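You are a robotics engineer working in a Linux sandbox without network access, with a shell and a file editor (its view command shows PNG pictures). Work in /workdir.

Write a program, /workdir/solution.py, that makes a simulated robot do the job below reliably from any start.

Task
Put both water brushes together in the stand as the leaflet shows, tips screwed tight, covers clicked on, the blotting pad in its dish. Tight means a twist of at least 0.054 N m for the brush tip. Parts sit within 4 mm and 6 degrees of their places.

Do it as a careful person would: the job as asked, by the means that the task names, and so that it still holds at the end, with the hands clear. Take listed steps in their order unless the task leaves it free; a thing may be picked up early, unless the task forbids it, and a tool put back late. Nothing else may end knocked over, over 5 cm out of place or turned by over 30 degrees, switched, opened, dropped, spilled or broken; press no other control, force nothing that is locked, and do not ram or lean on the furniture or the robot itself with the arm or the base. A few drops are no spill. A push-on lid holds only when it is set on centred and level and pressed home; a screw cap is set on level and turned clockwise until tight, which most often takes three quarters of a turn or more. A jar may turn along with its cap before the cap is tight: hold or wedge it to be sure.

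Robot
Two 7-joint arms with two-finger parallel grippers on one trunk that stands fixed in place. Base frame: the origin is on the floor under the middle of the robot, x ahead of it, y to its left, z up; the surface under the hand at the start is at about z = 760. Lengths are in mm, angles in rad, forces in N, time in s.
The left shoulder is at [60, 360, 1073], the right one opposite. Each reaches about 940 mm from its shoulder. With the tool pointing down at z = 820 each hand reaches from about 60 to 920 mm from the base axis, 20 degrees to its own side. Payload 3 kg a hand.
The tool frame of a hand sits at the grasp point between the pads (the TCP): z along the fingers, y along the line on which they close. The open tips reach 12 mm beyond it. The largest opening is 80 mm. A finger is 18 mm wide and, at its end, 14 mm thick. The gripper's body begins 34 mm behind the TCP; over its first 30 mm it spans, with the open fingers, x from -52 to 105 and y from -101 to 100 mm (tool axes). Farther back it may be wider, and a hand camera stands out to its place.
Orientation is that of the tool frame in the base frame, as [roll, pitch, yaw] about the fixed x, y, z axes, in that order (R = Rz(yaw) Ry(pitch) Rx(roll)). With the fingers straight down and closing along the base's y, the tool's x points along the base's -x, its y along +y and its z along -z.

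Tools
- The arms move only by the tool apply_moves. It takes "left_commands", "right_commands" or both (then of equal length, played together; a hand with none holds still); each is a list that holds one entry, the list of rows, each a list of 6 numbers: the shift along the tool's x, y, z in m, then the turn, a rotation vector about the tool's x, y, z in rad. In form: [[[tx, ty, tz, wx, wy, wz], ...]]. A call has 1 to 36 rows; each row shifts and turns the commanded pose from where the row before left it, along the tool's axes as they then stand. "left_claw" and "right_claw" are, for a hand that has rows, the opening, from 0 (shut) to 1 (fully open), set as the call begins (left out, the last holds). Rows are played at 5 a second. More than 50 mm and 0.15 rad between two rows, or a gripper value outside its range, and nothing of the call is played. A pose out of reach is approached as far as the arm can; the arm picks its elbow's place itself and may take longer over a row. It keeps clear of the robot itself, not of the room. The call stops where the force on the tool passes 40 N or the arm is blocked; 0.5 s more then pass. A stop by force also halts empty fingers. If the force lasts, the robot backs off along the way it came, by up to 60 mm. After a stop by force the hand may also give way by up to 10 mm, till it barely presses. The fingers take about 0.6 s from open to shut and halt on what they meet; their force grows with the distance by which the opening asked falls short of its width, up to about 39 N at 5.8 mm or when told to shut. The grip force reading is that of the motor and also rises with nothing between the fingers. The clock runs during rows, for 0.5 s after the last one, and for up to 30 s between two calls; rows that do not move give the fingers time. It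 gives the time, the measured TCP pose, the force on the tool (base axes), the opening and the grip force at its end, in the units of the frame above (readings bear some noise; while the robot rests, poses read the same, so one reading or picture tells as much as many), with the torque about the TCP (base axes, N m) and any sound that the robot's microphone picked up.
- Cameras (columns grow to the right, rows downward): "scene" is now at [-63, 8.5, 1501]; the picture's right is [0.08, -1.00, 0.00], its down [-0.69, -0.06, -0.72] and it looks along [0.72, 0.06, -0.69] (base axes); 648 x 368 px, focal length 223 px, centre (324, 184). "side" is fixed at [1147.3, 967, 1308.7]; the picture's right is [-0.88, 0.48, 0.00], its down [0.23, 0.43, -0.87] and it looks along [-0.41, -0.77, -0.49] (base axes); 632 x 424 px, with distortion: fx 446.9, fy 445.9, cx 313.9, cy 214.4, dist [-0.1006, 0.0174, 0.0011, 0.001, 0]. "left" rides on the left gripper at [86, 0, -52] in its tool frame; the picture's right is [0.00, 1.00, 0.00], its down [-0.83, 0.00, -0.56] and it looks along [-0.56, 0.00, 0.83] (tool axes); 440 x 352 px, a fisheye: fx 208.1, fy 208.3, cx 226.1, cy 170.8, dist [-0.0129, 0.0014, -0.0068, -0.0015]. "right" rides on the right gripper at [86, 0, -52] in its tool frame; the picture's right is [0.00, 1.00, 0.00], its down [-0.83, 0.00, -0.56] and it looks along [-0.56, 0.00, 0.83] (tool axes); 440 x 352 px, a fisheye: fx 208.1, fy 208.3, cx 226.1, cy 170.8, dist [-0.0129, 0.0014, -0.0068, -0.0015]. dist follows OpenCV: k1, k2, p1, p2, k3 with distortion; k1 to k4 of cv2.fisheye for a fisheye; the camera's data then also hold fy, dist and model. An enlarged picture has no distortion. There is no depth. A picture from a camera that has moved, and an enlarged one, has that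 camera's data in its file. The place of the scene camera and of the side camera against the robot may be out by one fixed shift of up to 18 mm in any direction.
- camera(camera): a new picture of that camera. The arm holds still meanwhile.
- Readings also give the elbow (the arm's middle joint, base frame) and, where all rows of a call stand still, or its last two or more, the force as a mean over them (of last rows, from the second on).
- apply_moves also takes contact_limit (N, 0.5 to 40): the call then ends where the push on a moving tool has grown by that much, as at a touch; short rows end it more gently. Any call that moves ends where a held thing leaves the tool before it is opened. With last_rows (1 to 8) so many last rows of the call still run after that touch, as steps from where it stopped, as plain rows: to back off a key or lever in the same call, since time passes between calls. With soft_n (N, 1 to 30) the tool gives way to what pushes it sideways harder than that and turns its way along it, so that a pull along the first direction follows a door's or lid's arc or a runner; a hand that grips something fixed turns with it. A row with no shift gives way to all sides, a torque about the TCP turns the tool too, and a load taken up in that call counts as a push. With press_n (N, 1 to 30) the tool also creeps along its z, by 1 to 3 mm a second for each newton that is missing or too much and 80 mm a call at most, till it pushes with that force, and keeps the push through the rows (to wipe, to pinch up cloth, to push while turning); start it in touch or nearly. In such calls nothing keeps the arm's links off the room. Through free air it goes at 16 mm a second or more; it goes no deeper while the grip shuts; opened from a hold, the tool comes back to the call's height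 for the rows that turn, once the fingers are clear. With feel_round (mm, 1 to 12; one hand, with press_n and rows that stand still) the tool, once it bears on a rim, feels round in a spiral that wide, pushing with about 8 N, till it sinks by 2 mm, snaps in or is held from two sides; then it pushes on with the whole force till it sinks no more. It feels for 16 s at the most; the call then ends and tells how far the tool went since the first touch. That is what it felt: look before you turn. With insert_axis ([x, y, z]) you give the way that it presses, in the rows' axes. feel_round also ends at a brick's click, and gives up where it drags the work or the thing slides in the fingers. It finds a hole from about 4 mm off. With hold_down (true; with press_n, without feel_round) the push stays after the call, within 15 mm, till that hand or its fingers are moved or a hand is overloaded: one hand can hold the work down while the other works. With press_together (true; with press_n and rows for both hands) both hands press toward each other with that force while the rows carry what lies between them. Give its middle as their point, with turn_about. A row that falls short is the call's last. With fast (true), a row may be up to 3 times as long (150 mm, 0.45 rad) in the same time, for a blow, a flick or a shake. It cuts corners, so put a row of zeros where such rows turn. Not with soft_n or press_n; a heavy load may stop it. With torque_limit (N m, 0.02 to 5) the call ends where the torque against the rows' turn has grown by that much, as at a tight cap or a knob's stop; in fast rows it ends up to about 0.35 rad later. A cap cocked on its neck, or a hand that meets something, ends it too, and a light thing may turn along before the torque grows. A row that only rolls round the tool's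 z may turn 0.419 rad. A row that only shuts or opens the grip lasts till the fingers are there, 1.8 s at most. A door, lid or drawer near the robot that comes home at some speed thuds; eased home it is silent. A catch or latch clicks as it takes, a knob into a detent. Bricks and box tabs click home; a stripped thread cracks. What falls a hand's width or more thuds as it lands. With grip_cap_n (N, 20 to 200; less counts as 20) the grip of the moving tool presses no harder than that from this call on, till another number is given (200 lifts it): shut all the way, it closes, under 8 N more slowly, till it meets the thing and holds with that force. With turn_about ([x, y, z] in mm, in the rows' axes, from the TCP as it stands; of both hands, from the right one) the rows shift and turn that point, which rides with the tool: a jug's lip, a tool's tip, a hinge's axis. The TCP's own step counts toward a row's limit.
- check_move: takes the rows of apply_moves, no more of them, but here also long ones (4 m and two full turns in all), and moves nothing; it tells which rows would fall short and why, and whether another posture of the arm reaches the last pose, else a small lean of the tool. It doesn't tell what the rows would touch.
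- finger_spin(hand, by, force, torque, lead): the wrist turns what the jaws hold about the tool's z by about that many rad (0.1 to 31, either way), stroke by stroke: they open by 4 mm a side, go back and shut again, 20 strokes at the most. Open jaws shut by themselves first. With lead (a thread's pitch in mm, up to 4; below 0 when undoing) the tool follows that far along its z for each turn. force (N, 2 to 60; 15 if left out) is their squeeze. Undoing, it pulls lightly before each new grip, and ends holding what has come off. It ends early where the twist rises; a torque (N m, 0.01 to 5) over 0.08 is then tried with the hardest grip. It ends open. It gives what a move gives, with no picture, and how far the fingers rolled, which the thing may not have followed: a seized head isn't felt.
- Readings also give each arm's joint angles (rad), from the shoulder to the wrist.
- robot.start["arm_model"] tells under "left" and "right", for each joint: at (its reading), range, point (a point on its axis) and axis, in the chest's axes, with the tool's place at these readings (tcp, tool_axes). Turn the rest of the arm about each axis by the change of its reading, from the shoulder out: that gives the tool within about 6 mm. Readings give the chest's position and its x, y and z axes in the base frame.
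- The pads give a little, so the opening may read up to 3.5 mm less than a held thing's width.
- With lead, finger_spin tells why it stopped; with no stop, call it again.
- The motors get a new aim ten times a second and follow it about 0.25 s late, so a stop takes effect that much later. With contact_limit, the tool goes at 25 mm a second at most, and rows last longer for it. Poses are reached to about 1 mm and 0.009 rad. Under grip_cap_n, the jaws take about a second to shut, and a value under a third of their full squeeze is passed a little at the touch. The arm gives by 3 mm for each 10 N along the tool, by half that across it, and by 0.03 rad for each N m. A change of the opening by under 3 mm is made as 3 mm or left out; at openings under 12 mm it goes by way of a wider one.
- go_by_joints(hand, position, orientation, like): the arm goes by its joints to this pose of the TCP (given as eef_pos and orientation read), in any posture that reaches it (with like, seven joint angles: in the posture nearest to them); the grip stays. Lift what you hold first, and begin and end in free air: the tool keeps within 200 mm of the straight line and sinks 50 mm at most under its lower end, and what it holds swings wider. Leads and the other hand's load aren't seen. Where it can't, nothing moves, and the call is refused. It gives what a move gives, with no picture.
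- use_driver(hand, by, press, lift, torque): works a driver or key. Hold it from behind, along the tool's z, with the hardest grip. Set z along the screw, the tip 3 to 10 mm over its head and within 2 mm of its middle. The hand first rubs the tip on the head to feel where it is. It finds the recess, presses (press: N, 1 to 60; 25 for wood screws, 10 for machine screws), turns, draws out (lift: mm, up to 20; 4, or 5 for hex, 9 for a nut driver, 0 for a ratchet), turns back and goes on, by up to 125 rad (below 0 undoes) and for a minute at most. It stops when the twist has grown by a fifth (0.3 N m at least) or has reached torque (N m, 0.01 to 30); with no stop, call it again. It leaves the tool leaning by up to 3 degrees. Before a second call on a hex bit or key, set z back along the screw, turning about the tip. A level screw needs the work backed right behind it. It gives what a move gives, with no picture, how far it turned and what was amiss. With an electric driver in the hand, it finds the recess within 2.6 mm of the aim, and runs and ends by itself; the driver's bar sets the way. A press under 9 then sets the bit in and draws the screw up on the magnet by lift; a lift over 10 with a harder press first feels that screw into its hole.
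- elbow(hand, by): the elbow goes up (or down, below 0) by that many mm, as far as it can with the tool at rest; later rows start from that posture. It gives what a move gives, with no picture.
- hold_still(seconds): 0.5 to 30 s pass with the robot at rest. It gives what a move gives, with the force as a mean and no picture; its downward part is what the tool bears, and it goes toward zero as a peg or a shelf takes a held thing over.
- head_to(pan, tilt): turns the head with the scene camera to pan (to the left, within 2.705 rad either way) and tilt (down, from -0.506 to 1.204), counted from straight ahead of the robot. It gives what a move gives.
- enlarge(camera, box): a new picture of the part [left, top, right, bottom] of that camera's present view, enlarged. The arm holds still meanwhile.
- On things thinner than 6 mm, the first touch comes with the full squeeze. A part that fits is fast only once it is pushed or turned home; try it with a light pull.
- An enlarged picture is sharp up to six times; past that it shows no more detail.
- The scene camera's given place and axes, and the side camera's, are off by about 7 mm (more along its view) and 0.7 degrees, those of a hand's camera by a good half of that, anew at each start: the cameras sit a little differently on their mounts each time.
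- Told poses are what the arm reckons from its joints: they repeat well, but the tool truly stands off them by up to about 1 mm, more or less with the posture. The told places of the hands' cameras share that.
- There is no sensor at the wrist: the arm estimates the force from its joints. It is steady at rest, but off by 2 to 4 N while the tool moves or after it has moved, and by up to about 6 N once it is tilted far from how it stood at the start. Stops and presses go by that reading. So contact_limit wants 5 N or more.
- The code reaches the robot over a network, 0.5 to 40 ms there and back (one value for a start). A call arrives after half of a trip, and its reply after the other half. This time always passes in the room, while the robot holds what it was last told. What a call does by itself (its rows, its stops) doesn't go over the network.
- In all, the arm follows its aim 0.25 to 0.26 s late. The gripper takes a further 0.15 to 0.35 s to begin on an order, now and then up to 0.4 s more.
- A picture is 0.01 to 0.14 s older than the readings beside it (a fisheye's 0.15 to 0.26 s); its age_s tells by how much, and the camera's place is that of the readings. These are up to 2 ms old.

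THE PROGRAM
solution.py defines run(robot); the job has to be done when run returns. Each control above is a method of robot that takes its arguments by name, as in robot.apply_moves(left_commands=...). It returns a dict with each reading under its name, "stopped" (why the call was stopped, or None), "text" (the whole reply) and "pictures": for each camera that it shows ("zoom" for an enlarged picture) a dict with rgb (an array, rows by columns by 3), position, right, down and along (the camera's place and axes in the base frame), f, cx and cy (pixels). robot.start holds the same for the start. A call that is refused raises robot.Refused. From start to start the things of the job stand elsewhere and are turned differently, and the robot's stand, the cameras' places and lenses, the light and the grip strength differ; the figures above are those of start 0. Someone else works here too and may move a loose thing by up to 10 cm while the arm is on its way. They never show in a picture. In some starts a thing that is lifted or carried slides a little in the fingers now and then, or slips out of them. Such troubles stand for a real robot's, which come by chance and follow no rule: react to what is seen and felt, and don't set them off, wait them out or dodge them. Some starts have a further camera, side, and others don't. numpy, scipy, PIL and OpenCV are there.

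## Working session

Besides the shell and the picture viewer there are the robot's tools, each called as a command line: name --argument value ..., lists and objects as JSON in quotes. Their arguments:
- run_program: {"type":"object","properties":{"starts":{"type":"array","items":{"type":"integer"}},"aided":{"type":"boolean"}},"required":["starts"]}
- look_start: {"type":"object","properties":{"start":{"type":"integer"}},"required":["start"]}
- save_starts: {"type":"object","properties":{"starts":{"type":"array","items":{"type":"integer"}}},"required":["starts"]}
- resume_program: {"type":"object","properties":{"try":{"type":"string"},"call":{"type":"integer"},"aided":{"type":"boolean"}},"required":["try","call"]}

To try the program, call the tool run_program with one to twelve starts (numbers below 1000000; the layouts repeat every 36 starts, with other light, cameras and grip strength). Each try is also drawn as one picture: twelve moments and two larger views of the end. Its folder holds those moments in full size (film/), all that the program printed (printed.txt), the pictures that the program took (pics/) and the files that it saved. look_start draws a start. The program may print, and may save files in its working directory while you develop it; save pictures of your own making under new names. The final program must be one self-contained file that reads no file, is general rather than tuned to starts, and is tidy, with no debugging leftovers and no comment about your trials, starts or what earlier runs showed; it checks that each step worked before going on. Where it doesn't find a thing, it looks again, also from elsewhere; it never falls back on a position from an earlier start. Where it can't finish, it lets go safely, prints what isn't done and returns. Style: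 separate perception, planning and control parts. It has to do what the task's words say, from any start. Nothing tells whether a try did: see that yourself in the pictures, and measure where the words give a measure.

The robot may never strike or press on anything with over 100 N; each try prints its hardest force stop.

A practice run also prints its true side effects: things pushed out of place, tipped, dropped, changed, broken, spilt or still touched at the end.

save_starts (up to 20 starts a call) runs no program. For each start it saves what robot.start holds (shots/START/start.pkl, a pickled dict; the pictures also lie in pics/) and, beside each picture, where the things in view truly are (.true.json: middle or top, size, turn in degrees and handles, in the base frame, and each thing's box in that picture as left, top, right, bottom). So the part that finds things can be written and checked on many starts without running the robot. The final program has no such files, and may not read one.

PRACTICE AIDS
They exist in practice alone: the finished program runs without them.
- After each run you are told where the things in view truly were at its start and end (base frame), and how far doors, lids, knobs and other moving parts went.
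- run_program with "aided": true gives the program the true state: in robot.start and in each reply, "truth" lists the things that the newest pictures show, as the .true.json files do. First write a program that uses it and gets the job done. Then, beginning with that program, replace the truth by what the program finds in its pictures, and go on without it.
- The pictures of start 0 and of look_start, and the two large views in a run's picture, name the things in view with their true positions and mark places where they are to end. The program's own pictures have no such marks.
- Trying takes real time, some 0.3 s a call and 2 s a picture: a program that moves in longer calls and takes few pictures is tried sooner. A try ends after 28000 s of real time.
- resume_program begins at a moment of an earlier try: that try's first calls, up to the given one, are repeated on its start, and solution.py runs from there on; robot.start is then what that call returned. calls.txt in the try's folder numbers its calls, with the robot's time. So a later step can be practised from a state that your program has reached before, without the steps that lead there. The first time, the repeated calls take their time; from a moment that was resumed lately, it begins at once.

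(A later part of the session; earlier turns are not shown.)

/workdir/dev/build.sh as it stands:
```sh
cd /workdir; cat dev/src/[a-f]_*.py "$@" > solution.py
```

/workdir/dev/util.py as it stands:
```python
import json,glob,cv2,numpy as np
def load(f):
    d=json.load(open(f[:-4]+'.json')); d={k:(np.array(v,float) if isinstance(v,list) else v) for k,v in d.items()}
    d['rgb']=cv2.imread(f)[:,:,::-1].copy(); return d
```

```bash
cd /workdir; sed -n 331,764p dev/src/f_task.py
```

```text
        options = []
        for bearing, lean in itertools.product(np.arange(0, 360, 15) * DEG, (62 * DEG, 50 * DEG, 38 * DEG)):
            direction = slanting(bearing, lean)
            across = abs(direction @ hold.arm.tool[:3, 1])
            hidden = np.mean([np.any([box.hides(target - 250 * direction, marks) for box in screens], axis=0).mean()
                              for marks, screens in sights])
            if across > 0.45 and hidden < 0.5:
                options.append((4 * hidden - across - 0.3 * math.cos(bearing - home), direction))
        options.sort(key=lambda option: option[0])
        reserved = [Box(shifted(box.frame, (stations[1] - stations[0])[:3, 3]), box.half, box.rounding) for box in hold.arm.boxes()]
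        if any(self.aim_camera(watcher, target, direction, (230, 300), without=below, beside=reserved)
               for _, direction in options[:16]):
            return watcher
        return None

    def look_in_hand(self, views):
        """Measures how the held part sits in the fingers."""
        hold, tool = self.hold, self.hold.arm.tool
        part, guess = hold.part, hold.frame
        if part.shape is PAD:
            guess = max((guess @ symmetry for symmetry in symmetries(PAD)),
                        key=lambda frame: frame[:3, 1] @ tool[:3, 1] - frame[:3, 2] @ tool[:3, 2])
            spread = (3, 0.6, 3, 0.01, 0.1, 0.01)
        else:
            if part.shape.round:
                guess = pose(guess[:3, 3], axes(guess[:3, 2], np.cross(tool[:3, 1], guess[:3, 2])))
            spread = np.array([2.5, 0.6, 4, 0.01, 0.1, 0])
            if abs(guess[:3, 1] @ tool[:3, 1]) < 0.5:
                spread = spread[[1, 0, 2, 4, 3, 5]]
        pivot = Z * transform(inverse(guess), tool[:3, 3])[2]
        fit = fit_part(views, part, guess, spread, self.others() + labels(self.stand), pivot=pivot)
        if not fit.credible:
            raise Trouble(f'the {part.name} cannot be made out in the fingers')
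        hold.offset = nearest_twin(inverse(tool) @ fit.frame, hold.offset, part.shape)


class Job(Bench):
    """The steps of the leaflet."""

    HOVER = 45.0

    # Taking and shifting

    def choose_grasp(self, part, for_seating, extra=(), without=()):
        """The best grasp that an arm can make: the arm, the grasp and postures above it; or None."""
        boxes = self.boxes(part, *without) + list(extra)
        options = []
        chains = [arm.planner.chain for arm in self.arms]
        for grasp in itertools.islice(clear_grasps(part, boxes, for_seating, chains), 300):
            if options and (len(options) > 5 or grasp.cost > min(option[0] for option in options) - 1.5):
                break
            tool = part.frame @ inverse(grasp.offset)
            for arm in self.arms_near(part.hub):
                ways = arm.planner.entry([shifted(tool, Z * self.HOVER), tool], boxes, arm.planner.ready)
                if not ways:
                    continue
                seats = [(0,)]
                if for_seating:
                    seats = seatings(arm.planner, part, grasp.offset, grasp.width, self.stand, boxes, ways[0][1])
                if seats:
                    options.append((grasp.cost + 0.5 * (ways[0][0] + seats[0][0]), arm, grasp, [way[1] for way in ways]))
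        return min(options, key=lambda option: option[0])[1:] if options else None

    def take(self, part, arm, grasp, postures):
        """Grips a part where a last look shows it, and lifts it."""
        tool = part.frame @ inverse(grasp.offset)
        arm.grip(grasp.opening, grip_cap_n=200)
        self.go(arm, postures, shifted(tool, Z * self.HOVER))
        view = arm.look(part.extent(10))
        frame = part.frame if part.shape is PAD else upright_frame(part)
        spread = (1.5, 1.5, 0.3, 0.01, 0.01, 0.05) if part.shape is PAD else (0.3, 2, 1.5, 0.06, 0.01, 0)
        seen = Part(part.shape, part.colour, frame if part.shape.round else part.frame)
        fit = fit_part([view], seen, seen.frame, spread, self.others(part), self.screens(part), part.shape.hub)
        change = fit.frame @ inverse(seen.frame)
        if not fit.credible or np.linalg.norm(transform(change, part.hub) - part.hub) > 4:
            part.sure = False
            raise Trouble(f'the {part.name} is no longer where it was')
        part.frame = change @ part.frame
        tool = shifted(change @ tool, Z * (tool - change @ tool)[2, 3])
        arm.settle(shifted(tool, Z * 22), 0.5)
        part.sure = False
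        shallow = grasp.bite < SURE_BITE
        if arm.touch(shifted(tool, Z * 3)) or arm.touch(shifted(tool, Z * -2.5 * shallow), step=0.8):
            if arm.tool[2, 3] - tool[2, 3] > min(2.5, grasp.bite + 0.7):
                raise Trouble(f'the fingers met something on their way to the {part.name}')
            arm.move(shifted(arm.tool, Z * (0.3 if shallow else 1.0)))
        arm.grip(0, grip_cap_n=25 if part.shape is PAD else 200)
        self.hold = Hold(arm, part, inverse(arm.tool) @ part.frame, grasp.width)
        if self.hold.lost() or arm.opening > grasp.width + 2:
            arm.grip(grasp.opening)
            self.hold = None
            raise Trouble(f'the fingers did not close on the {part.name}')
        self.hold.offset = centred(self.hold.offset, part.shape, grasp.width)
        arm.move(shifted(arm.tool, Z * self.HOVER), step=12)

    def lay_down(self):
        """Lays the held part on a free place of the board, where it is easy to take."""
        hold = self.hold
        arm, part, boxes = hold.arm, hold.part, self.boxes()
        places = resting_places(part, self.board, boxes)[:150]
        for lift, frame in itertools.product((6, 12, 20), places):
            tools = [frame @ symmetry @ inverse(hold.offset) for symmetry in symmetries(part.shape)]
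            for tool in sorted(tools, key=lambda tool: tool[2, 2])[:4 if part.shape is PAD else 1]:
                if arm.planner.hand_gap(shifted(tool, Z * lift), hold.width + 12, boxes) < 1:
                    continue
                above = shifted(tool, Z * self.HOVER)
                ways = arm.planner.entry([above, shifted(tool, Z * (lift - 6))], boxes, arm.joints)
                if ways and self.travel(arm, [joints for _, joints in ways], above):
                    arm.move(shifted(tool, Z * (lift + 6)))
                    arm.touch(shifted(tool, Z * -4), force=6, step=1.0)
                    arm.grip(hold.width + 12)
                    part.frame, self.hold = frame, None
                    arm.move(shifted(arm.tool, Z * self.HOVER), step=12)
                    return
        raise Trouble(f'there is no place to lay the {part.name}')

    def set_down(self):
        """Lowers the held part onto whatever is below it, and lets go."""
        hold = self.hold
        arm = hold.arm
        arm.touch(shifted(arm.tool, Z * (TABLE_HEIGHT - arm.tool[2, 3])), force=6)
        arm.grip(hold.width + 12)
        hold.part.frame, self.hold = None, None
        arm.move(shifted(arm.tool, Z * self.HOVER), step=12)

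    def free_hand(self):
        if self.hold:
            try:
                self.lay_down()
            except Trouble:
                self.recover()
                if self.hold:
                    self.set_down()

    def in_the_way(self, part):
        """A loose neighbour that keeps the hands from a part and can itself be taken."""
        near = sorted((other for other in self.others(part) if not other.seated),
                      key=lambda other: np.linalg.norm(other.hub - part.hub))
        near = [other for other in near if np.linalg.norm(other.hub - part.hub) < 130]
        for group in [[other] for other in near] + [near] * (len(near) > 1):
            if self.choose_grasp(part, False, without=group):
                for other in group:
                    if self.choose_grasp(other, False):
                        return other
        raise Trouble(f'the {part.name} cannot be reached')

    def shift(self, part):
        """Brings a located part that lies badly to where it can be taken for seating, or else clears its side."""
        choice = self.choose_grasp(part, for_seating=False)
        if choice is None:
            part = self.in_the_way(part)
            self.locate(part)
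            choice = self.choose_grasp(part, for_seating=False)
        if choice is None:
            raise Trouble(f'the {part.name} cannot be reached')
        self.take(part, *choice)
        self.lay_down()

    def fetch(self, part):
        """Takes a part in a grasp that is good for seating it, shifting it first where it has to."""
        self.free_hand()
        for _ in range(4):
            self.locate(part)
            choice = self.choose_grasp(part, for_seating=True)
            if choice is not None:
                self.take(part, *choice)
                return
            self.shift(part)
        raise Trouble(f'the {part.name} cannot be taken the right way round')

    def make_room(self, part):
        """Shifts a part that the upright brushes would later keep the hand from."""
        brushes = [box for colour in HOLES for box in
                   [Box.spanning(self.stand, (-9, HOLES[colour] - 10, 0), (9, HOLES[colour] + 10, 126))]]
        self.free_hand()
        if part.frame is not None and min(box.distance(part.hub + Z * 50) for box in brushes) > 125:
            return
        for _ in range(3):
            self.locate(part)
            if self.choose_grasp(part, True, brushes) or self.choose_grasp(part, False, brushes):
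                return
            self.shift(part)

    # Seating

    def look_past_hand(self, arm, points):
        """A view of points near the holding hand, which may hide some of them."""
        hold = self.hold
        if hold.lost():
            raise Trouble(f'the {hold.part.name} slipped out')
        hold.part.frame = hold.frame
        view = arm.look(points)
        if arm is not hold.arm:
            view.screens += hand_boxes(hold.arm.tool, hold.arm.opening)
        return view

    def measure_seat(self, arm):
        """Where a hand's camera sees the seat of the held part; None if it does not."""
        part = self.hold.part
        carried = part.shape.boxes(self.hold.frame)
        if part.kind in ('pad', 'barrel'):
            low, high = (-112, -10) if part.shape is PAD else (-54, 57)
            view = self.look_past_hand(arm, transform(self.stand, corners((-40, low, -8), (40, high, 0))))
            screens = [box for other in self.others() for box in other.shape.boxes(other.frame)]
            fit = fit_stand([view], self.stand, screens + carried, spread=(3, 3, 0, 0, 0, 0.02), reaches=(12, 8, 5, 3, 2))
            return seat_of(part, fit.frame) if fit.support > 0.45 else None
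        below = self.below(part)
        standing = Part(standing_shape(part.colour, part.kind == 'cover'), part.colour, seat_of(below[0], self.stand))
        view = self.look_past_hand(arm, standing.extent(5))
        height = TIP_SET_ON if part.kind == 'tip' else COVER_HOME
        fit = fit_part([view], standing, standing.frame, (1.2, 1.2, 0, 0.006, 0.006, 0.05),
                       [part, *labels(self.stand)], self.screens(*below) + carried, Z * height)
        return pose(transform(fit.frame, Z * height), self.stand[:3, :3]) if fit.credible else None

    def line_up(self, symmetry, watcher):
        """Lines the held part up over its seat, as its own hand and the watcher see both.

        Gives the tool's pose for seating.
        """
        hold = self.hold
        arm, part = hold.arm, hold.part
        eyes = [arm, watcher] if watcher else [arm]
        arm.move(seating_stations(seat_of(part, self.stand) @ symmetry @ inverse(hold.offset), part)[0])
        seats = [self.measure_seat(eye) for eye in eyes]
        if seats[-1] is None and self.track_stand(self.look_past_hand(eyes[-1], self.stand[:3, 3] + corners((-150, -150, 0), (150, 150, 0)))):
            raise Trouble('the stand has been moved')
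        if all(seat is None for seat in seats):
            raise Trouble(f'the seat of the {part.name} cannot be made out')
        seats = [seat if seat is not None else next(seen for seen in seats if seen is not None) for seat in seats]
        for look in range(3):
            before = hold.offset
            arm.settle(seating_stations(seats[0] @ symmetry @ inverse(before), part)[1], 1.0)
            part.frame = hold.frame
            views = [self.look_past_hand(eye, part.extent(7)) for eye in eyes]
            for view, seat in zip(views, seats):
                view.frame = shifted(view.frame, (seats[0] - seat)[:3, 3])
            self.look_in_hand(views)
            distance, angle = difference(before, hold.offset)
            if distance < 2 and angle < 2 * DEG:
                break
        return seats[0] @ symmetry @ inverse(hold.offset)

    def lower(self, tool, aside):
        """Lowers the held part into its seat; tells whether it went down all the way."""
        arm, kind = self.hold.arm, self.hold.part.kind
        tool = shifted(tool, aside)
        arm.settle(shifted(tool, Z * (ENTRY[kind] + 3)), 0.25)
        if not arm.touch(shifted(tool, Z * 5), step=1.5):
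            arm.touch(shifted(tool, Z * -3), step=0.8)
        if self.hold.lost():
            raise Trouble(f'the {self.hold.part.name} slipped out')
        return arm.tool[2, 3] - tool[2, 3] < {'pad': 3.5, 'barrel': 4, 'tip': 2.2, 'cover': 4}[kind]

    def seat(self, part):
        """Takes a part and sets it into its seat."""
        if self.hold is None or self.hold.part is not part:
            self.fetch(part)
        hold = self.hold
        arm = hold.arm
        ways = seatings(arm.planner, part, hold.offset, hold.width, self.stand, self.boxes(), arm.joints)
        if not ways:
            self.lay_down()
            raise Trouble(f'the {part.name} sat badly in the fingers')
        symmetry = ways[0][1]
        seat = seat_of(part, self.stand)
        stations = seating_stations(seat @ symmetry @ inverse(hold.offset), part)
        self.go(arm, [joints for _, twin, joints in ways if twin is symmetry], stations[0])
        watcher = self.post_watcher(transform(seat, Z * ENTRY[part.kind]), stations[:2])
        for aside in ((0, 0), (0, 0), (0.9, 0), (-0.9, 0)):
            tool = self.line_up(symmetry, watcher)
            if self.lower(tool, np.array([*aside, 0])):
                break
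            arm.move(shifted(arm.tool, Z * (tool[2, 3] + ENTRY[part.kind] + 12 - arm.tool[2, 3])), step=6)
        else:
            self.lay_down()
            raise Trouble(f'the {part.name} would not go into its seat')
        if part.kind == 'cover':
            part.fastened = any(arm.press(force) for force in (16, 24, 31))
        self.let_go(part)
        self.confirm([part], watcher)
        self.rest(self.other(arm))

    def let_go(self, part):
        arm = self.hold.arm
        arm.grip(self.hold.width + (7 if part.kind == 'pad' else 11))
        part.frame, part.sure, part.seated, self.hold = seat_of(part, self.stand), True, True, None
        away = Z * 50 if part.kind == 'pad' else -arm.tool[:3, 2] * 45 + Z * 10
        arm.move(shifted(arm.tool, away), step=10)

    # Fastening

    def reach_over(self, place, opening):
        """Brings a hand, fingers down, above a point over the brushes; gives the arm and its pose at the point."""
        boxes, options = self.boxes(), []
        for arm in self.arms_near(place):
            for heading in np.arange(0, 360, 45) * DEG:
                tool = pose(place, axes(-Z, level(heading)))
                for cost, joints in arm.planner.entry([shifted(tool, Z * 55), tool], boxes, arm.planner.ready)[:1]:
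                    options.append((cost + 2 * abs(joints[6] - arm.planner.ready[6]), arm, tool, joints))
        if not options:
            raise Trouble('no hand reaches over the stand')
        _, arm, tool, joints = min(options, key=lambda option: option[0])
        arm.grip(opening, grip_cap_n=200)
        self.go(arm, [joints], shifted(tool, Z * 55))
        return arm, tool

    def see_seated(self, arm, part, spread):
        """Measures a part on its barrel from where the hand is."""
        view = arm.look(part.extent(10))
        below = self.below(part)
        screens = self.screens(part, *below)
        return fit_part([view], part, part.frame, spread, below, screens, part.shape.hub)

    @staticmethod
    def spin_tight(arm, lowest):
        """Turns a tip, a round at a time, until the twist has stopped the hand twice; tells whether it has.

        Between the rounds the hand goes back over the middle of the hole, no deeper than its lowest pose.
        """
        stops, room = 0, arm.tool[2, 3] - lowest[2, 3]
        for _ in range(10):
            lead = {'lead': THREAD_PITCH} if room > 0.7 else {}
            rolled, tight = arm.spin(2 * math.pi, force=15, torque=0.09, **lead)
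            stops = stops + 1 if tight and rolled < 0.3 else int(tight)
            room = np.clip(arm.tool[2, 3] - lowest[2, 3], 0, max(0, room))
            arm.move(shifted(lowest, Z * room))
            if stops == 2:
                return True
        return False

    def screw(self, tip):
        """Screws a tip tight from above, and turns its barrel back to the middle of its play."""
        grip_height = 26.0
        arm, tool = self.reach_over(transform(seat_of(tip, self.stand), Z * grip_height), 28)
        fit = self.see_seated(arm, tip, (1.5, 1.5, 0.7, 0.01, 0.01, 0))
        if not fit.credible:
            self.confirm([tip])
            raise Trouble(f'the {tip.name} cannot be made out from above')
        lowest = shifted(tool, Z * (TIP_HOME - TIP_SET_ON))
        tool = shifted(tool, (transform(fit.frame, Z * 15) - tool[:3, 3]) * (1, 1, 0))
        arm.settle(shifted(tool, Z * 14))
        if arm.touch(tool, step=1.5):
            arm.move(shifted(arm.tool, Z * 2.5))
        tip.fastened = self.spin_tight(arm, lowest)
        if tip.fastened:
            tip.frame = place_of(tip, self.stand)
            arm.grip(0, grip_cap_n=20)
            arm.move(nudged(arm.tool, [0, 0, 0, 0, 0, -4.5 * DEG]))
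        arm.grip(28)
        arm.move(shifted(arm.tool, Z * 55), step=12)
        if not tip.fastened:
            raise Trouble(f'the {tip.name} did not come tight')

    def push_home(self, cover):
        """Presses a cover down with the shut fingers until it clicks."""
        arm, tool = self.reach_over(transform(cover.frame, Z * (COVER.length + FINGER_REACH)), 0)
        arm.settle(shifted(tool, Z * 15))
        arm.touch(shifted(tool, Z * -4), step=1.0)
        cover.fastened = any(arm.press(force) for force in (22, 30))
        arm.move(shifted(arm.tool, Z * 55), step=12)
        if not cover.fastened:
            raise Trouble(f'the {cover.name} did not click')

    # The order of the work

    def recover(self):
        """Notes a part that has slipped out, and gets a hand that is down among the things clear again."""
        self.link.call('hold_still', seconds=1.5)
        if self.hold and self.hold.lost():
            self.hold.part.frame, self.hold.part.sure, self.hold = None, False, None
        for arm in self.arms:
            if self.leaflet is not None and arm.planner.hand_gap(arm.tool, arm.opening, self.boxes()) < 15:
                arm.aim = arm.tool
                arm.touch(shifted(arm.tool, Z * 50), force=15, step=5)

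    def persist(self, step, *arguments, attempts=6):
        """Tries a step several times; a held part gets a new grasp after every second failure."""
        for attempt in range(attempts):
            try:
                if attempt:
                    self.recover()
                    if attempt % 2 == 0:
                        self.free_hand()
                return step(*arguments)
            except Trouble as trouble:
                print(f'Setback: {trouble}.')
                if attempt == attempts - 1:
                    raise

    def fit(self, part):
        if not part.seated:
            self.seat(part)
        if part.kind == 'tip' and not part.fastened:
            self.screw(part)
        if part.kind == 'cover' and not part.fastened:
            self.push_home(part)

    def assemble(self):
        """Fits all parts that are not fitted yet, in the leaflet's order, and looks the result over."""
        for part in self.parts:
            if part.kind == 'barrel' and not any(other.seated for other in self.parts[1:]):
                for later in self.parts[3:]:
                    with contextlib.suppress(Trouble):
                        self.persist(self.make_room, later, attempts=3)
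            self.persist(self.fit, part)
        self.confirm([part for part in self.parts if part.kind in ('pad', 'cover')])

    def work(self):
        self.persist(self.get_bearings)
        self.persist(self.survey)
        self.persist(self.assemble, attempts=2)

    def undone(self):
        return [part.name for part in self.parts
                if not part.seated or (part.kind in ('tip', 'cover') and not part.fastened)]

    def finish(self):
        """Lays down what is still held and takes the hands clear."""
        for step in (self.recover, self.free_hand, lambda: self.rest(*self.arms)):
            try:
                step()
            except Trouble as trouble:
                print(f'While clearing up: {trouble}.')


def run(robot):
    job = Job(robot)
    try:
        job.work()
    except Trouble as trouble:
        print(f'Giving up: {trouble}.')
    finally:
        job.finish()
    print(f'Not done: {", ".join(job.undone())}.' if job.undone() else 'Done.')
```

```bash
cd /workdir; cat dev/mock.py; cat /tmp/g.py /tmp/h.py /tmp/i.py; cat /tmp/edit1.py; cat dev/debug.py
```

```text
"""usage: mock.py [-v] [-seed n] layouts...   kinematic mock with perfect perception"""
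exec(open('/workdir/dev/lab.py').read())
import traceback,warnings; warnings.simplefilter('ignore')
ARGS=sys.argv[1:]; VERB='-v' in ARGS; SEED=int(ARGS[ARGS.index('-seed')+1]) if '-seed' in ARGS else 0
if '-seed' in ARGS: del ARGS[ARGS.index('-seed'):ARGS.index('-seed')+2]
W={}
def layout(s): return pickle.load(open(sorted(glob.glob(f'/workdir/runs/*_start{s}/layout.pkl'))[-1],'rb'))
class Robot:
    class Refused(Exception): pass
    def __init__(s,L):
        s.start=L['start']; chest=pose(s.start['chest position'],np.array(s.start['chest axes']).T)
        s.ch={k:Chain(s.start['arm_model'][k],chest,1) for k in('left','right')}
        for c in s.ch.values(): c.JOINT_MARGIN=0.02; c.LEAST_ELBOW_BEND=0.47
        s.q={k:np.array(s.start[k+'_joint angles']) for k in s.ch}; s.T={k:s.ch[k].forward(s.q[k])[0][0] for k in s.ch}; s.w={k:80. for k in s.ch}; s.n=0; s.swings=0
    def rep(s,text='',stopped=None):
        s.n+=1; r=dict(text=text,stopped=stopped)
        for k in s.ch: r.update({k+'_eef_pos':s.T[k][:3,3],k+'_orientation':Rotation.from_matrix(s.T[k][:3,:3]).as_euler('xyz'),k+'_joint angles':s.q[k],k+'_gripper_width':s.w[k]})
        if W['held']: k,n,o=W['held']; W['true'][n]=s.T[k]@o
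        return r
    def apply_moves(s,**a):
        for k in s.ch:
            if k+'_commands' not in a: continue
            if k+'_claw' in a:
                s.w[k]=a[k+'_claw']*80
                if s.w[k]==0 and W.get('taking'):
                    n,g=W['taking']; s.w[k]=g.width-1; sh=W['shape'][n]
                    o=nudged(centred(inverse(s.T[k])@W['true'][n],sh,g.width),W['rng'].normal(size=6)*(.4,.1,.4,.004,.02,.004),sh.hub); W['held']=(k,n,o); W['taking']=None
                elif W['held'] and W['held'][0]==k: W['held']=None
            for r in a[k+'_commands'][0]:
                if not any(r): continue
                s.T[k]=s.T[k]@pose(np.array(r[:3])*1000,turn(r[3:]))
                (q,),(ok,)=s.ch[k].solve(s.T[k],s.q[k]); s.q[k]=q
                if not ok: W['notes'].append('SHORT '+'<'.join(f.name for f in traceback.extract_stack()[-8:-4])); break
        return s.rep('snap' if 'press_n' in a else '')
    def go_by_joints(s,hand,position,orientation,like):
        s.T[hand]=pose(position,Rotation.from_euler('xyz',orientation).as_matrix()); s.q[hand]=s.ch[hand].solve(s.T[hand],np.array(like))[0][0]; s.swings+=1; return s.rep()
    def finger_spin(s,**a): return s.rep('fingers rolled: 0.1 rad','twist')
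    def hold_still(s,**a): return s.rep()
    head_to=hold_still
class V:
    def __init__(s,f): s.frame=f; s.screens=[]
    eye=property(lambda s:s.frame[:3,3])
Arm.look=lambda s,p:V(s.tool@s.mount)
def hv(s,t,w): s.rest(*s.arms); return V(pose((-60,0,1500)))
Bench.head_view=hv
def noisy(f,sh): return nudged(f,W['rng'].normal(size=6)*(.2,.2,.2,.004,.004,0),sh.hub)
spot_stand=lambda *a:(1,W['stand']); white_balance=lambda *a:None; fit_leaflet=lambda *a:W['leaflet']
def calibrate(v,g):
    if len(v)<5: W['notes'].append(f'cal views {len(v)}')
    return Fit(W['stand'],1.0*(len(v)>2),np.eye(4))
fit_stand=lambda *a,**k:Fit(W['stand'],1.0)
spot_parts=lambda v,parts,*a:{p:W['true'][p.name] for p in parts}
def measure_lying(v,p,*a):
    if len(v)<2: W['notes'].append(f'{len(v)} views of {p.name}')
    return noisy(W['true'][p.name],p.shape) if v else None
def fit_part(v,p,g,*a,**k):
    who=traceback.extract_stack()[-2].name
    return Fit(W['true'][p.name] if who=='look_in_hand' else g,1.0,None,1.0)
def hook(cls,name,before=None,after=None):
    f=getattr(cls,name)
    def g(s,*a,**k):
        if before: before(s,*a)
        r=f(s,*a,**k)
        if after: after(s,r,*a)
        return r
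    setattr(cls,name,g)
def tk(s,p,arm,g,*a):
    W['taking']=(p.name,g); T=p.frame@inverse(g.offset)
    b=getattr(g,'bite',0); W['steps'].append(f"{p.colour[0]}{p.kind[:3]}{'*' if traceback.extract_stack()[-3].name=='shift' else ''}{arm.side[0].upper()}{g.cost:.0f}"+(f'b{b:.1f}' if b<2.5 else ''))
    if VERB: print('take',p.name,arm.side,'off',inverse(g.offset)[:3,3],'z',T[:3,2],f'open {g.opening:.0f} cost {g.cost:.1f} bite {b:.1f}',a[0][0])
hook(Job,'take',tk)
def ld(s,r): 
    for p in s.parts:
        if p.name==W['last']: W['true'][p.name]=p.frame
hook(Job,'lay_down',lambda s:W.update(last=s.hold.part.name),ld)
hook(Bench,'post_watcher',None,lambda s,r,*a:r is None and W['notes'].append('no watcher '+s.hold.part.name))
def play(s):
    L=layout(s); W.clear(); W.update(stand=L['stand'],leaflet=L['leaflet'],true=dict(L['parts']),held=None,notes=[],steps=[],rng=np.random.default_rng(SEED))
    r=Robot(L); W['shape']={p.name:p.shape for p in Job(r).parts}; t=time.process_time()
    global print
    import builtins
    print=lambda *a:W['notes'].append(a[0].replace('Setback: the ','')) if not VERB else builtins.print(*a)
    try: run(r)
    except Exception: traceback.print_exc()
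    print=builtins.print
    N={}
    for n in W['notes']: N[n]=N.get(n,0)+1
    print(s,f'cpu {time.process_time()-t:.0f} sw {r.swings}',*W['steps'],'|',*[f'{k}{"" if v==1 else f" x{v}"}' for k,v in N.items()],flush=True)
if __name__=='__main__':
    for s in ARGS:
        if s!='-v': play(int(s))
import sys; sys.argv=['x']
__name__='m'; exec(open('/workdir/dev/mock.py').read())
def setup(s):
    L=layout(s); W.clear(); W.update(stand=L['stand'],leaflet=L['leaflet'],true=dict(L['parts']),held=None,notes=[],steps=[],rng=np.random.default_rng(0))
    j=Job(Robot(L)); j.stand=j.board=L['stand']; j.leaflet=L['leaflet']
    for p in j.parts: p.frame=L['parts'][p.name]; p.sure=True
    return j
def desc(c):
    if c is None: return '-'
    return f'{c[0].side[0]}{c[1].cost:.0f}'+(f'b{c[1].bite:.1f}' if c[1].bite<2.4 else '')
import sys; A=sys.argv[1:]
exec(open('/tmp/g.py').read())
for s in map(int,A):
    j=setup(s); out=[]; t=time.process_time()
    for p in j.parts: out.append(f"{p.colour[0]}{p.kind[:3]} {desc(j.choose_grasp(p,True))}/{desc(j.choose_grasp(p,False))}")
    print(s,f'{time.process_time()-t:.0f}s',' '.join(out),flush=True)
import sys; A=sys.argv[1:]
exec(open('/tmp/g.py').read())
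class Any:
    def may_reach(s,t): return np.ones(len(t),bool)
for a in A:
    s,k=map(int,a.split(':')[:2]); seat=a.endswith('s')
    j=setup(s); p=j.parts[k]; B=j.boxes(p)
    print(s,p.name,'rel',transform(inverse(j.board),p.hub),'axis',p.frame[:3,2],'leaflet rel',transform(inverse(j.board),j.leaflet[:3,3]),heading_of(j.leaflet[:3,0])/DEG)
    G=list(clear_grasps(p,B,seat,[Any()])); ch=[a.planner.chain for a in j.arms]
    G2=list(clear_grasps(p,B,seat,ch)); print(' clear',len(G),'in reach',len(G2),'no leaflet',len(list(clear_grasps(p,bench_boxes(j.board)+stand_boxes(j.stand),seat,ch))))
    T=np.array([p.frame@inverse(g.offset) for g in G]).reshape(-1,4,4)
    if len(T): 
        d=np.linalg.norm(T[:,:3,3]-207*T[:,:3,2]-ch[0].shoulder,axis=1); k=d.argmin(); print(' nearest',d.min(),T[k,:3,2],G[k].bite)
    for g in G2[:6]:
        t=p.frame@inverse(g.offset); o=[]
        for arm in j.arms:
            c=arm.planner.chain; q,ok=c.solve(shifted(t,Z*45),arm.planner.seeds); q2,ok2=c.solve(t,arm.planner.seeds)
            o.append((int(ok.sum()),int(ok2.sum()),round(max([arm.planner.arm_gap(x,B) for x in q2[ok2]],default=-99)),len(arm.planner.entry([shifted(t,Z*45),t],B,arm.planner.ready))))
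        print('  ',f'{g.cost:.1f} b{g.bite:.1f}',t[:3,2],t[:3,0],o)
def sub(f,a,b):
    s=open(f).read(); assert s.count(a)==1,(f,a,s.count(a)); open(f,'w').write(s.replace(a,b))
def cut(f,a,b,new):
    s=open(f).read(); i=s.index(a); j=s.index(b,i); open(f,'w').write(s[:i]+new+s[j:])
A,B,C,D,E,F=[f'/workdir/dev/src/{n}.py' for n in('a_geometry','b_models','c_perception','d_planning','e_control','f_task')]
# ---- development hooks ----
import pickle,time,traceback
np.set_printoptions(precision=2,suppress=True,linewidth=200)
LOG=[]; NOW={'n':0,'truth':None,'t':0,'pic':0}
TRACE=[]; _print=print
def say(*a): TRACE.append(' '.join(map(str,(f"[{NOW['n']} {NOW['t']:.0f}s]",*a))))
def print(*a):
    say(*a)
    if not str(a[0]).startswith('Setback'): _print(*a)
_call=Link.call
def call(self,name,**a):
    NOW['n']+=1
    try: r=_call(self,name,**a)
    except Trouble as t: say('REFUSED',str(t)[-40:],np.array(a.get('position',0)),np.array(a.get('like',0)),self.readings[a['hand']+'_joint angles'] if 'hand' in a else ''); raise
    NOW['t']=r.get('time',NOW['t'])
    if r.get('truth'): NOW['truth']=r['truth']
    if r.get('stopped') and 'changed by as mu' not in r['stopped']: say('STOP',name,r['stopped'][:150])
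    for l in r['text'].splitlines():
        if l.startswith('heard'): say(l)
    return r
Link.call=call
_vi=View.__init__
def vi(self,picture,*a,**k):
    _vi(self,picture,*a,**k); self.n=NOW['n']
View.__init__=vi
def pack(v): return dict(n=v.n,rgb=np.clip(v.rgb,0,255).astype(np.uint8),frame=v.frame.copy(),focal=v.focal,centre=v.centre,screens=[(b.frame,b.half) for b in v.screens])
VIEWS={}
def keep(views):
    for v in views: VIEWS[v.n]=pack(v)
    return [v.n for v in views]
def true_near(name,p):
    T=[t for t in NOW['truth'] or [] if name in t['name'] and t['name'].startswith(('brush','blot')) and 'centre' in t]
    if not T: return ''
    t=min(T,key=lambda t:np.linalg.norm(np.array(t['centre'])-p)); return f"true {np.array(t['centre'])-p} yaw {t.get('yaw')} tilt {t.get('tilt')}"
def bx(boxes): return [(b.frame,b.half) for b in boxes]
_fp=fit_part
def fit_part(views,part,guess,spread,others=(),boxes=(),pivot=None):
    f=_fp(views,part,guess,spread,others,boxes,pivot); m=transform(f.frame,part.shape.middle); who=traceback.extract_stack()[-2].name
    LOG.append(dict(what='fit',who=who,frames=[v.frame.copy() for v in views],views=keep(views),kind=part.kind,pieces=part.shape.pieces,colour=part.colour,guess=guess,spread=spread,pivot=pivot,boxes=bx(boxes),others=[(o.kind,o.colour,o.frame) for o in others],frame=f.frame,support=f.support,cover=f.cover,truth=NOW['truth']))
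    d=inverse(guess)@f.frame; pv=part.shape.middle if pivot is None else pivot
    say(' fit',who,part.name,m,f'hd {heading_of(f.frame[:3,2])/DEG:.0f} tilt {math.acos(np.clip(f.frame[2,2],-1,1))/DEG:.1f} sup {f.support:.2f} cov {f.cover:.2f} d',transform(d,pv)-pv,turn_vector(d[:3,:3])/DEG,f'bore {bore_darkness(views,f.frame):.2f}' if part.kind=='cover' and who=='measure_lying' else '',true_near(part.kind,m) if part.kind!='brush' else '')
    return f
_fs=fit_stand
def fit_stand(views,guess,boxes=(),**k):
    f=_fs(views,guess,boxes,**k)
    LOG.append(dict(what='stand',views=keep(views),guess=guess,boxes=bx(boxes),frame=f.frame,correction=f.correction,support=f.support))
    say(' stand',f.frame[:3,3],f'{heading_of(f.frame[:3,0])/DEG:.2f} sup {f.support:.2f}'); return f
_sp=spot_parts
def spot_parts(view,parts,*a):
    r=_sp(view,parts,*a); LOG.append(dict(what='spot',views=keep([view]),found=[(p.kind,p.colour,f) for p,f in r.items()],wanted=[(p.kind,p.colour) for p in parts],args=a[:3],truth=NOW['truth']))
    say(' spot missing',[p.name for p in parts if p not in r]); return r
def wrap(cls,name,show=lambda s,a,r:''):
    f=getattr(cls,name)
    def g(self,*a,**k):
        t=time.process_time(); r=f(self,*a,**k)
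        say(name,*[x.name if isinstance(x,Part) else x.side for x in a if isinstance(x,(Part,Arm))],show(self,a,r),f'cpu {time.process_time()-t:.1f}' if time.process_time()-t>4 else ''); return r
    setattr(cls,name,g)
def gr(s,a,r):
    if r is None: return 'none'
    o=r[1].offset; return f'{r[0].side} bite {r[1].bite:.1f} off {inverse(o)[:3,3]} toolz {inverse(o)[:3,2]} open {r[1].opening:.0f} cost {r[1].cost:.1f} q {r[2][0]}'
wrap(Bench,'calibrate',lambda s,a,r:f'{a[0].correction[:3,3]} {turn_vector(a[0].correction[:3,:3])/DEG} {a[0].balance}')
wrap(Job,'choose_grasp',gr)
wrap(Job,'take',lambda s,a,r:f'w {a[1].opening} F {a[1].reading("gripper_force")}')
wrap(Job,'lower',lambda s,a,r:f'{r} left {s.hold.arm.tool[:3,3]-a[0][:3,3]} F {s.hold.arm.reading("wrist_force")} q {s.hold.arm.joints}')
wrap(Bench,'post_watcher',lambda s,a,r:r and f'{r.side} {r.tool[:3,3]} q {r.joints}'); wrap(Bench,'misplaced',lambda s,a,r:f'{[p.name for p in r]}'); wrap(Job,'lay_down'); wrap(Job,'let_go'); wrap(Bench,'search')
wrap(Job,'reach_over',lambda s,a,r:f'{r[0].side} q {r[0].joints}')
wrap(Arm,'spin',lambda s,a,r:f'{r} {s.tool[:3,3]} F {s.reading("wrist_force")} q7 {s.joints[6]}')
wrap(Arm,'press',lambda s,a,r:f'{a[0]} {r} {s.tool[:3,3]} F {s.reading("wrist_force")}')
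def yaws(s):
    if NOW['truth'] is None: return ''
    s.link.call('camera',camera=s.side); return [(t['centre'],t.get('yaw')) for t in NOW['truth'] if t['name'] in('brush barrel','brush stand')]
wrap(Arm,'spin',lambda s,a,r:yaws(s) if r[1] else '')
wrap(Job,'screw',lambda s,a,r:yaws(min(s.arms,key=lambda m:m.tool[2,3])))
_run=run
def run(robot):
    try: _run(robot)
    except Exception: traceback.print_exc(); print(traceback.format_exc())
    finally: print('setbacks',sum('Setback' in l for l in TRACE),'cpu',round(time.process_time())); open('trace.txt','w').write('\n'.join(TRACE)+'\n'); pickle.dump((LOG,VIEWS),open('log.pkl','wb'))
```

```bash
cd /workdir; sh dev/build.sh dev/debug.py; head -20 dev/lab.py; export OMP_NUM_THREADS=1 OPENBLAS_NUM_THREADS=1; nohup python3 dev/mock.py $(seq 0 2 35) > /tmp/m0.txt 2>&1 & 
cd /workdir; export OMP_NUM_THREADS=1 OPENBLAS_NUM_THREADS=1; nohup python3 dev/mock.py $(seq 1 2 35) > /tmp/m1.txt 2>&1 &
sleep 2; echo ok
```

```text
import glob,pickle,time,json,sys
for _f in sorted(glob.glob('/workdir/dev/src/[a-f]_*.py')): exec(compile(open(_f).read(),_f,'exec'))
exec(open('/workdir/dev/util.py').read())
np.set_printoptions(precision=2,suppress=True,linewidth=200)
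def draw(view,things,scale=1,boxes=(),text=''):
    im=cv2.resize(np.clip(view.rgb,0,255).astype(np.uint8)[:,:,::-1],None,fx=scale,fy=scale,interpolation=cv2.INTER_CUBIC)
    for shape,frame in things:
        P,N=shape_outline(shape,boxes)(view,frame)
        for u in view.project(transform(frame,P)): cv2.circle(im,tuple(np.round(((u+.5)*scale-.5)*16).astype(int)),10,(0,255,0),-1,cv2.LINE_AA,4)
    cv2.putText(im,text,(3,14),0,0.45,(0,255,255),1)
    return im
def drawbox(im,view,box,scale=1):
    C=transform(box.frame,corners(-box.half,box.half)); U=((view.project(C)+.5)*scale).astype(int)
    for i in range(8):
        for b in(1,2,4):
            if not i&b: cv2.line(im,tuple(U[i]),tuple(U[i|b]),(0,0,255),1,cv2.LINE_AA)
def sheet(ims,cols,out='/tmp/m.png'):
    H=max(i.shape[0] for i in ims);W=max(i.shape[1] for i in ims); M=np.zeros(((len(ims)+cols-1)//cols*H,cols*W,3),np.uint8)
    for k,i in enumerate(ims): M[k//cols*H:k//cols*H+i.shape[0],k%cols*W:k%cols*W+i.shape[1]]=i
    cv2.imwrite(out,M)
ok
```

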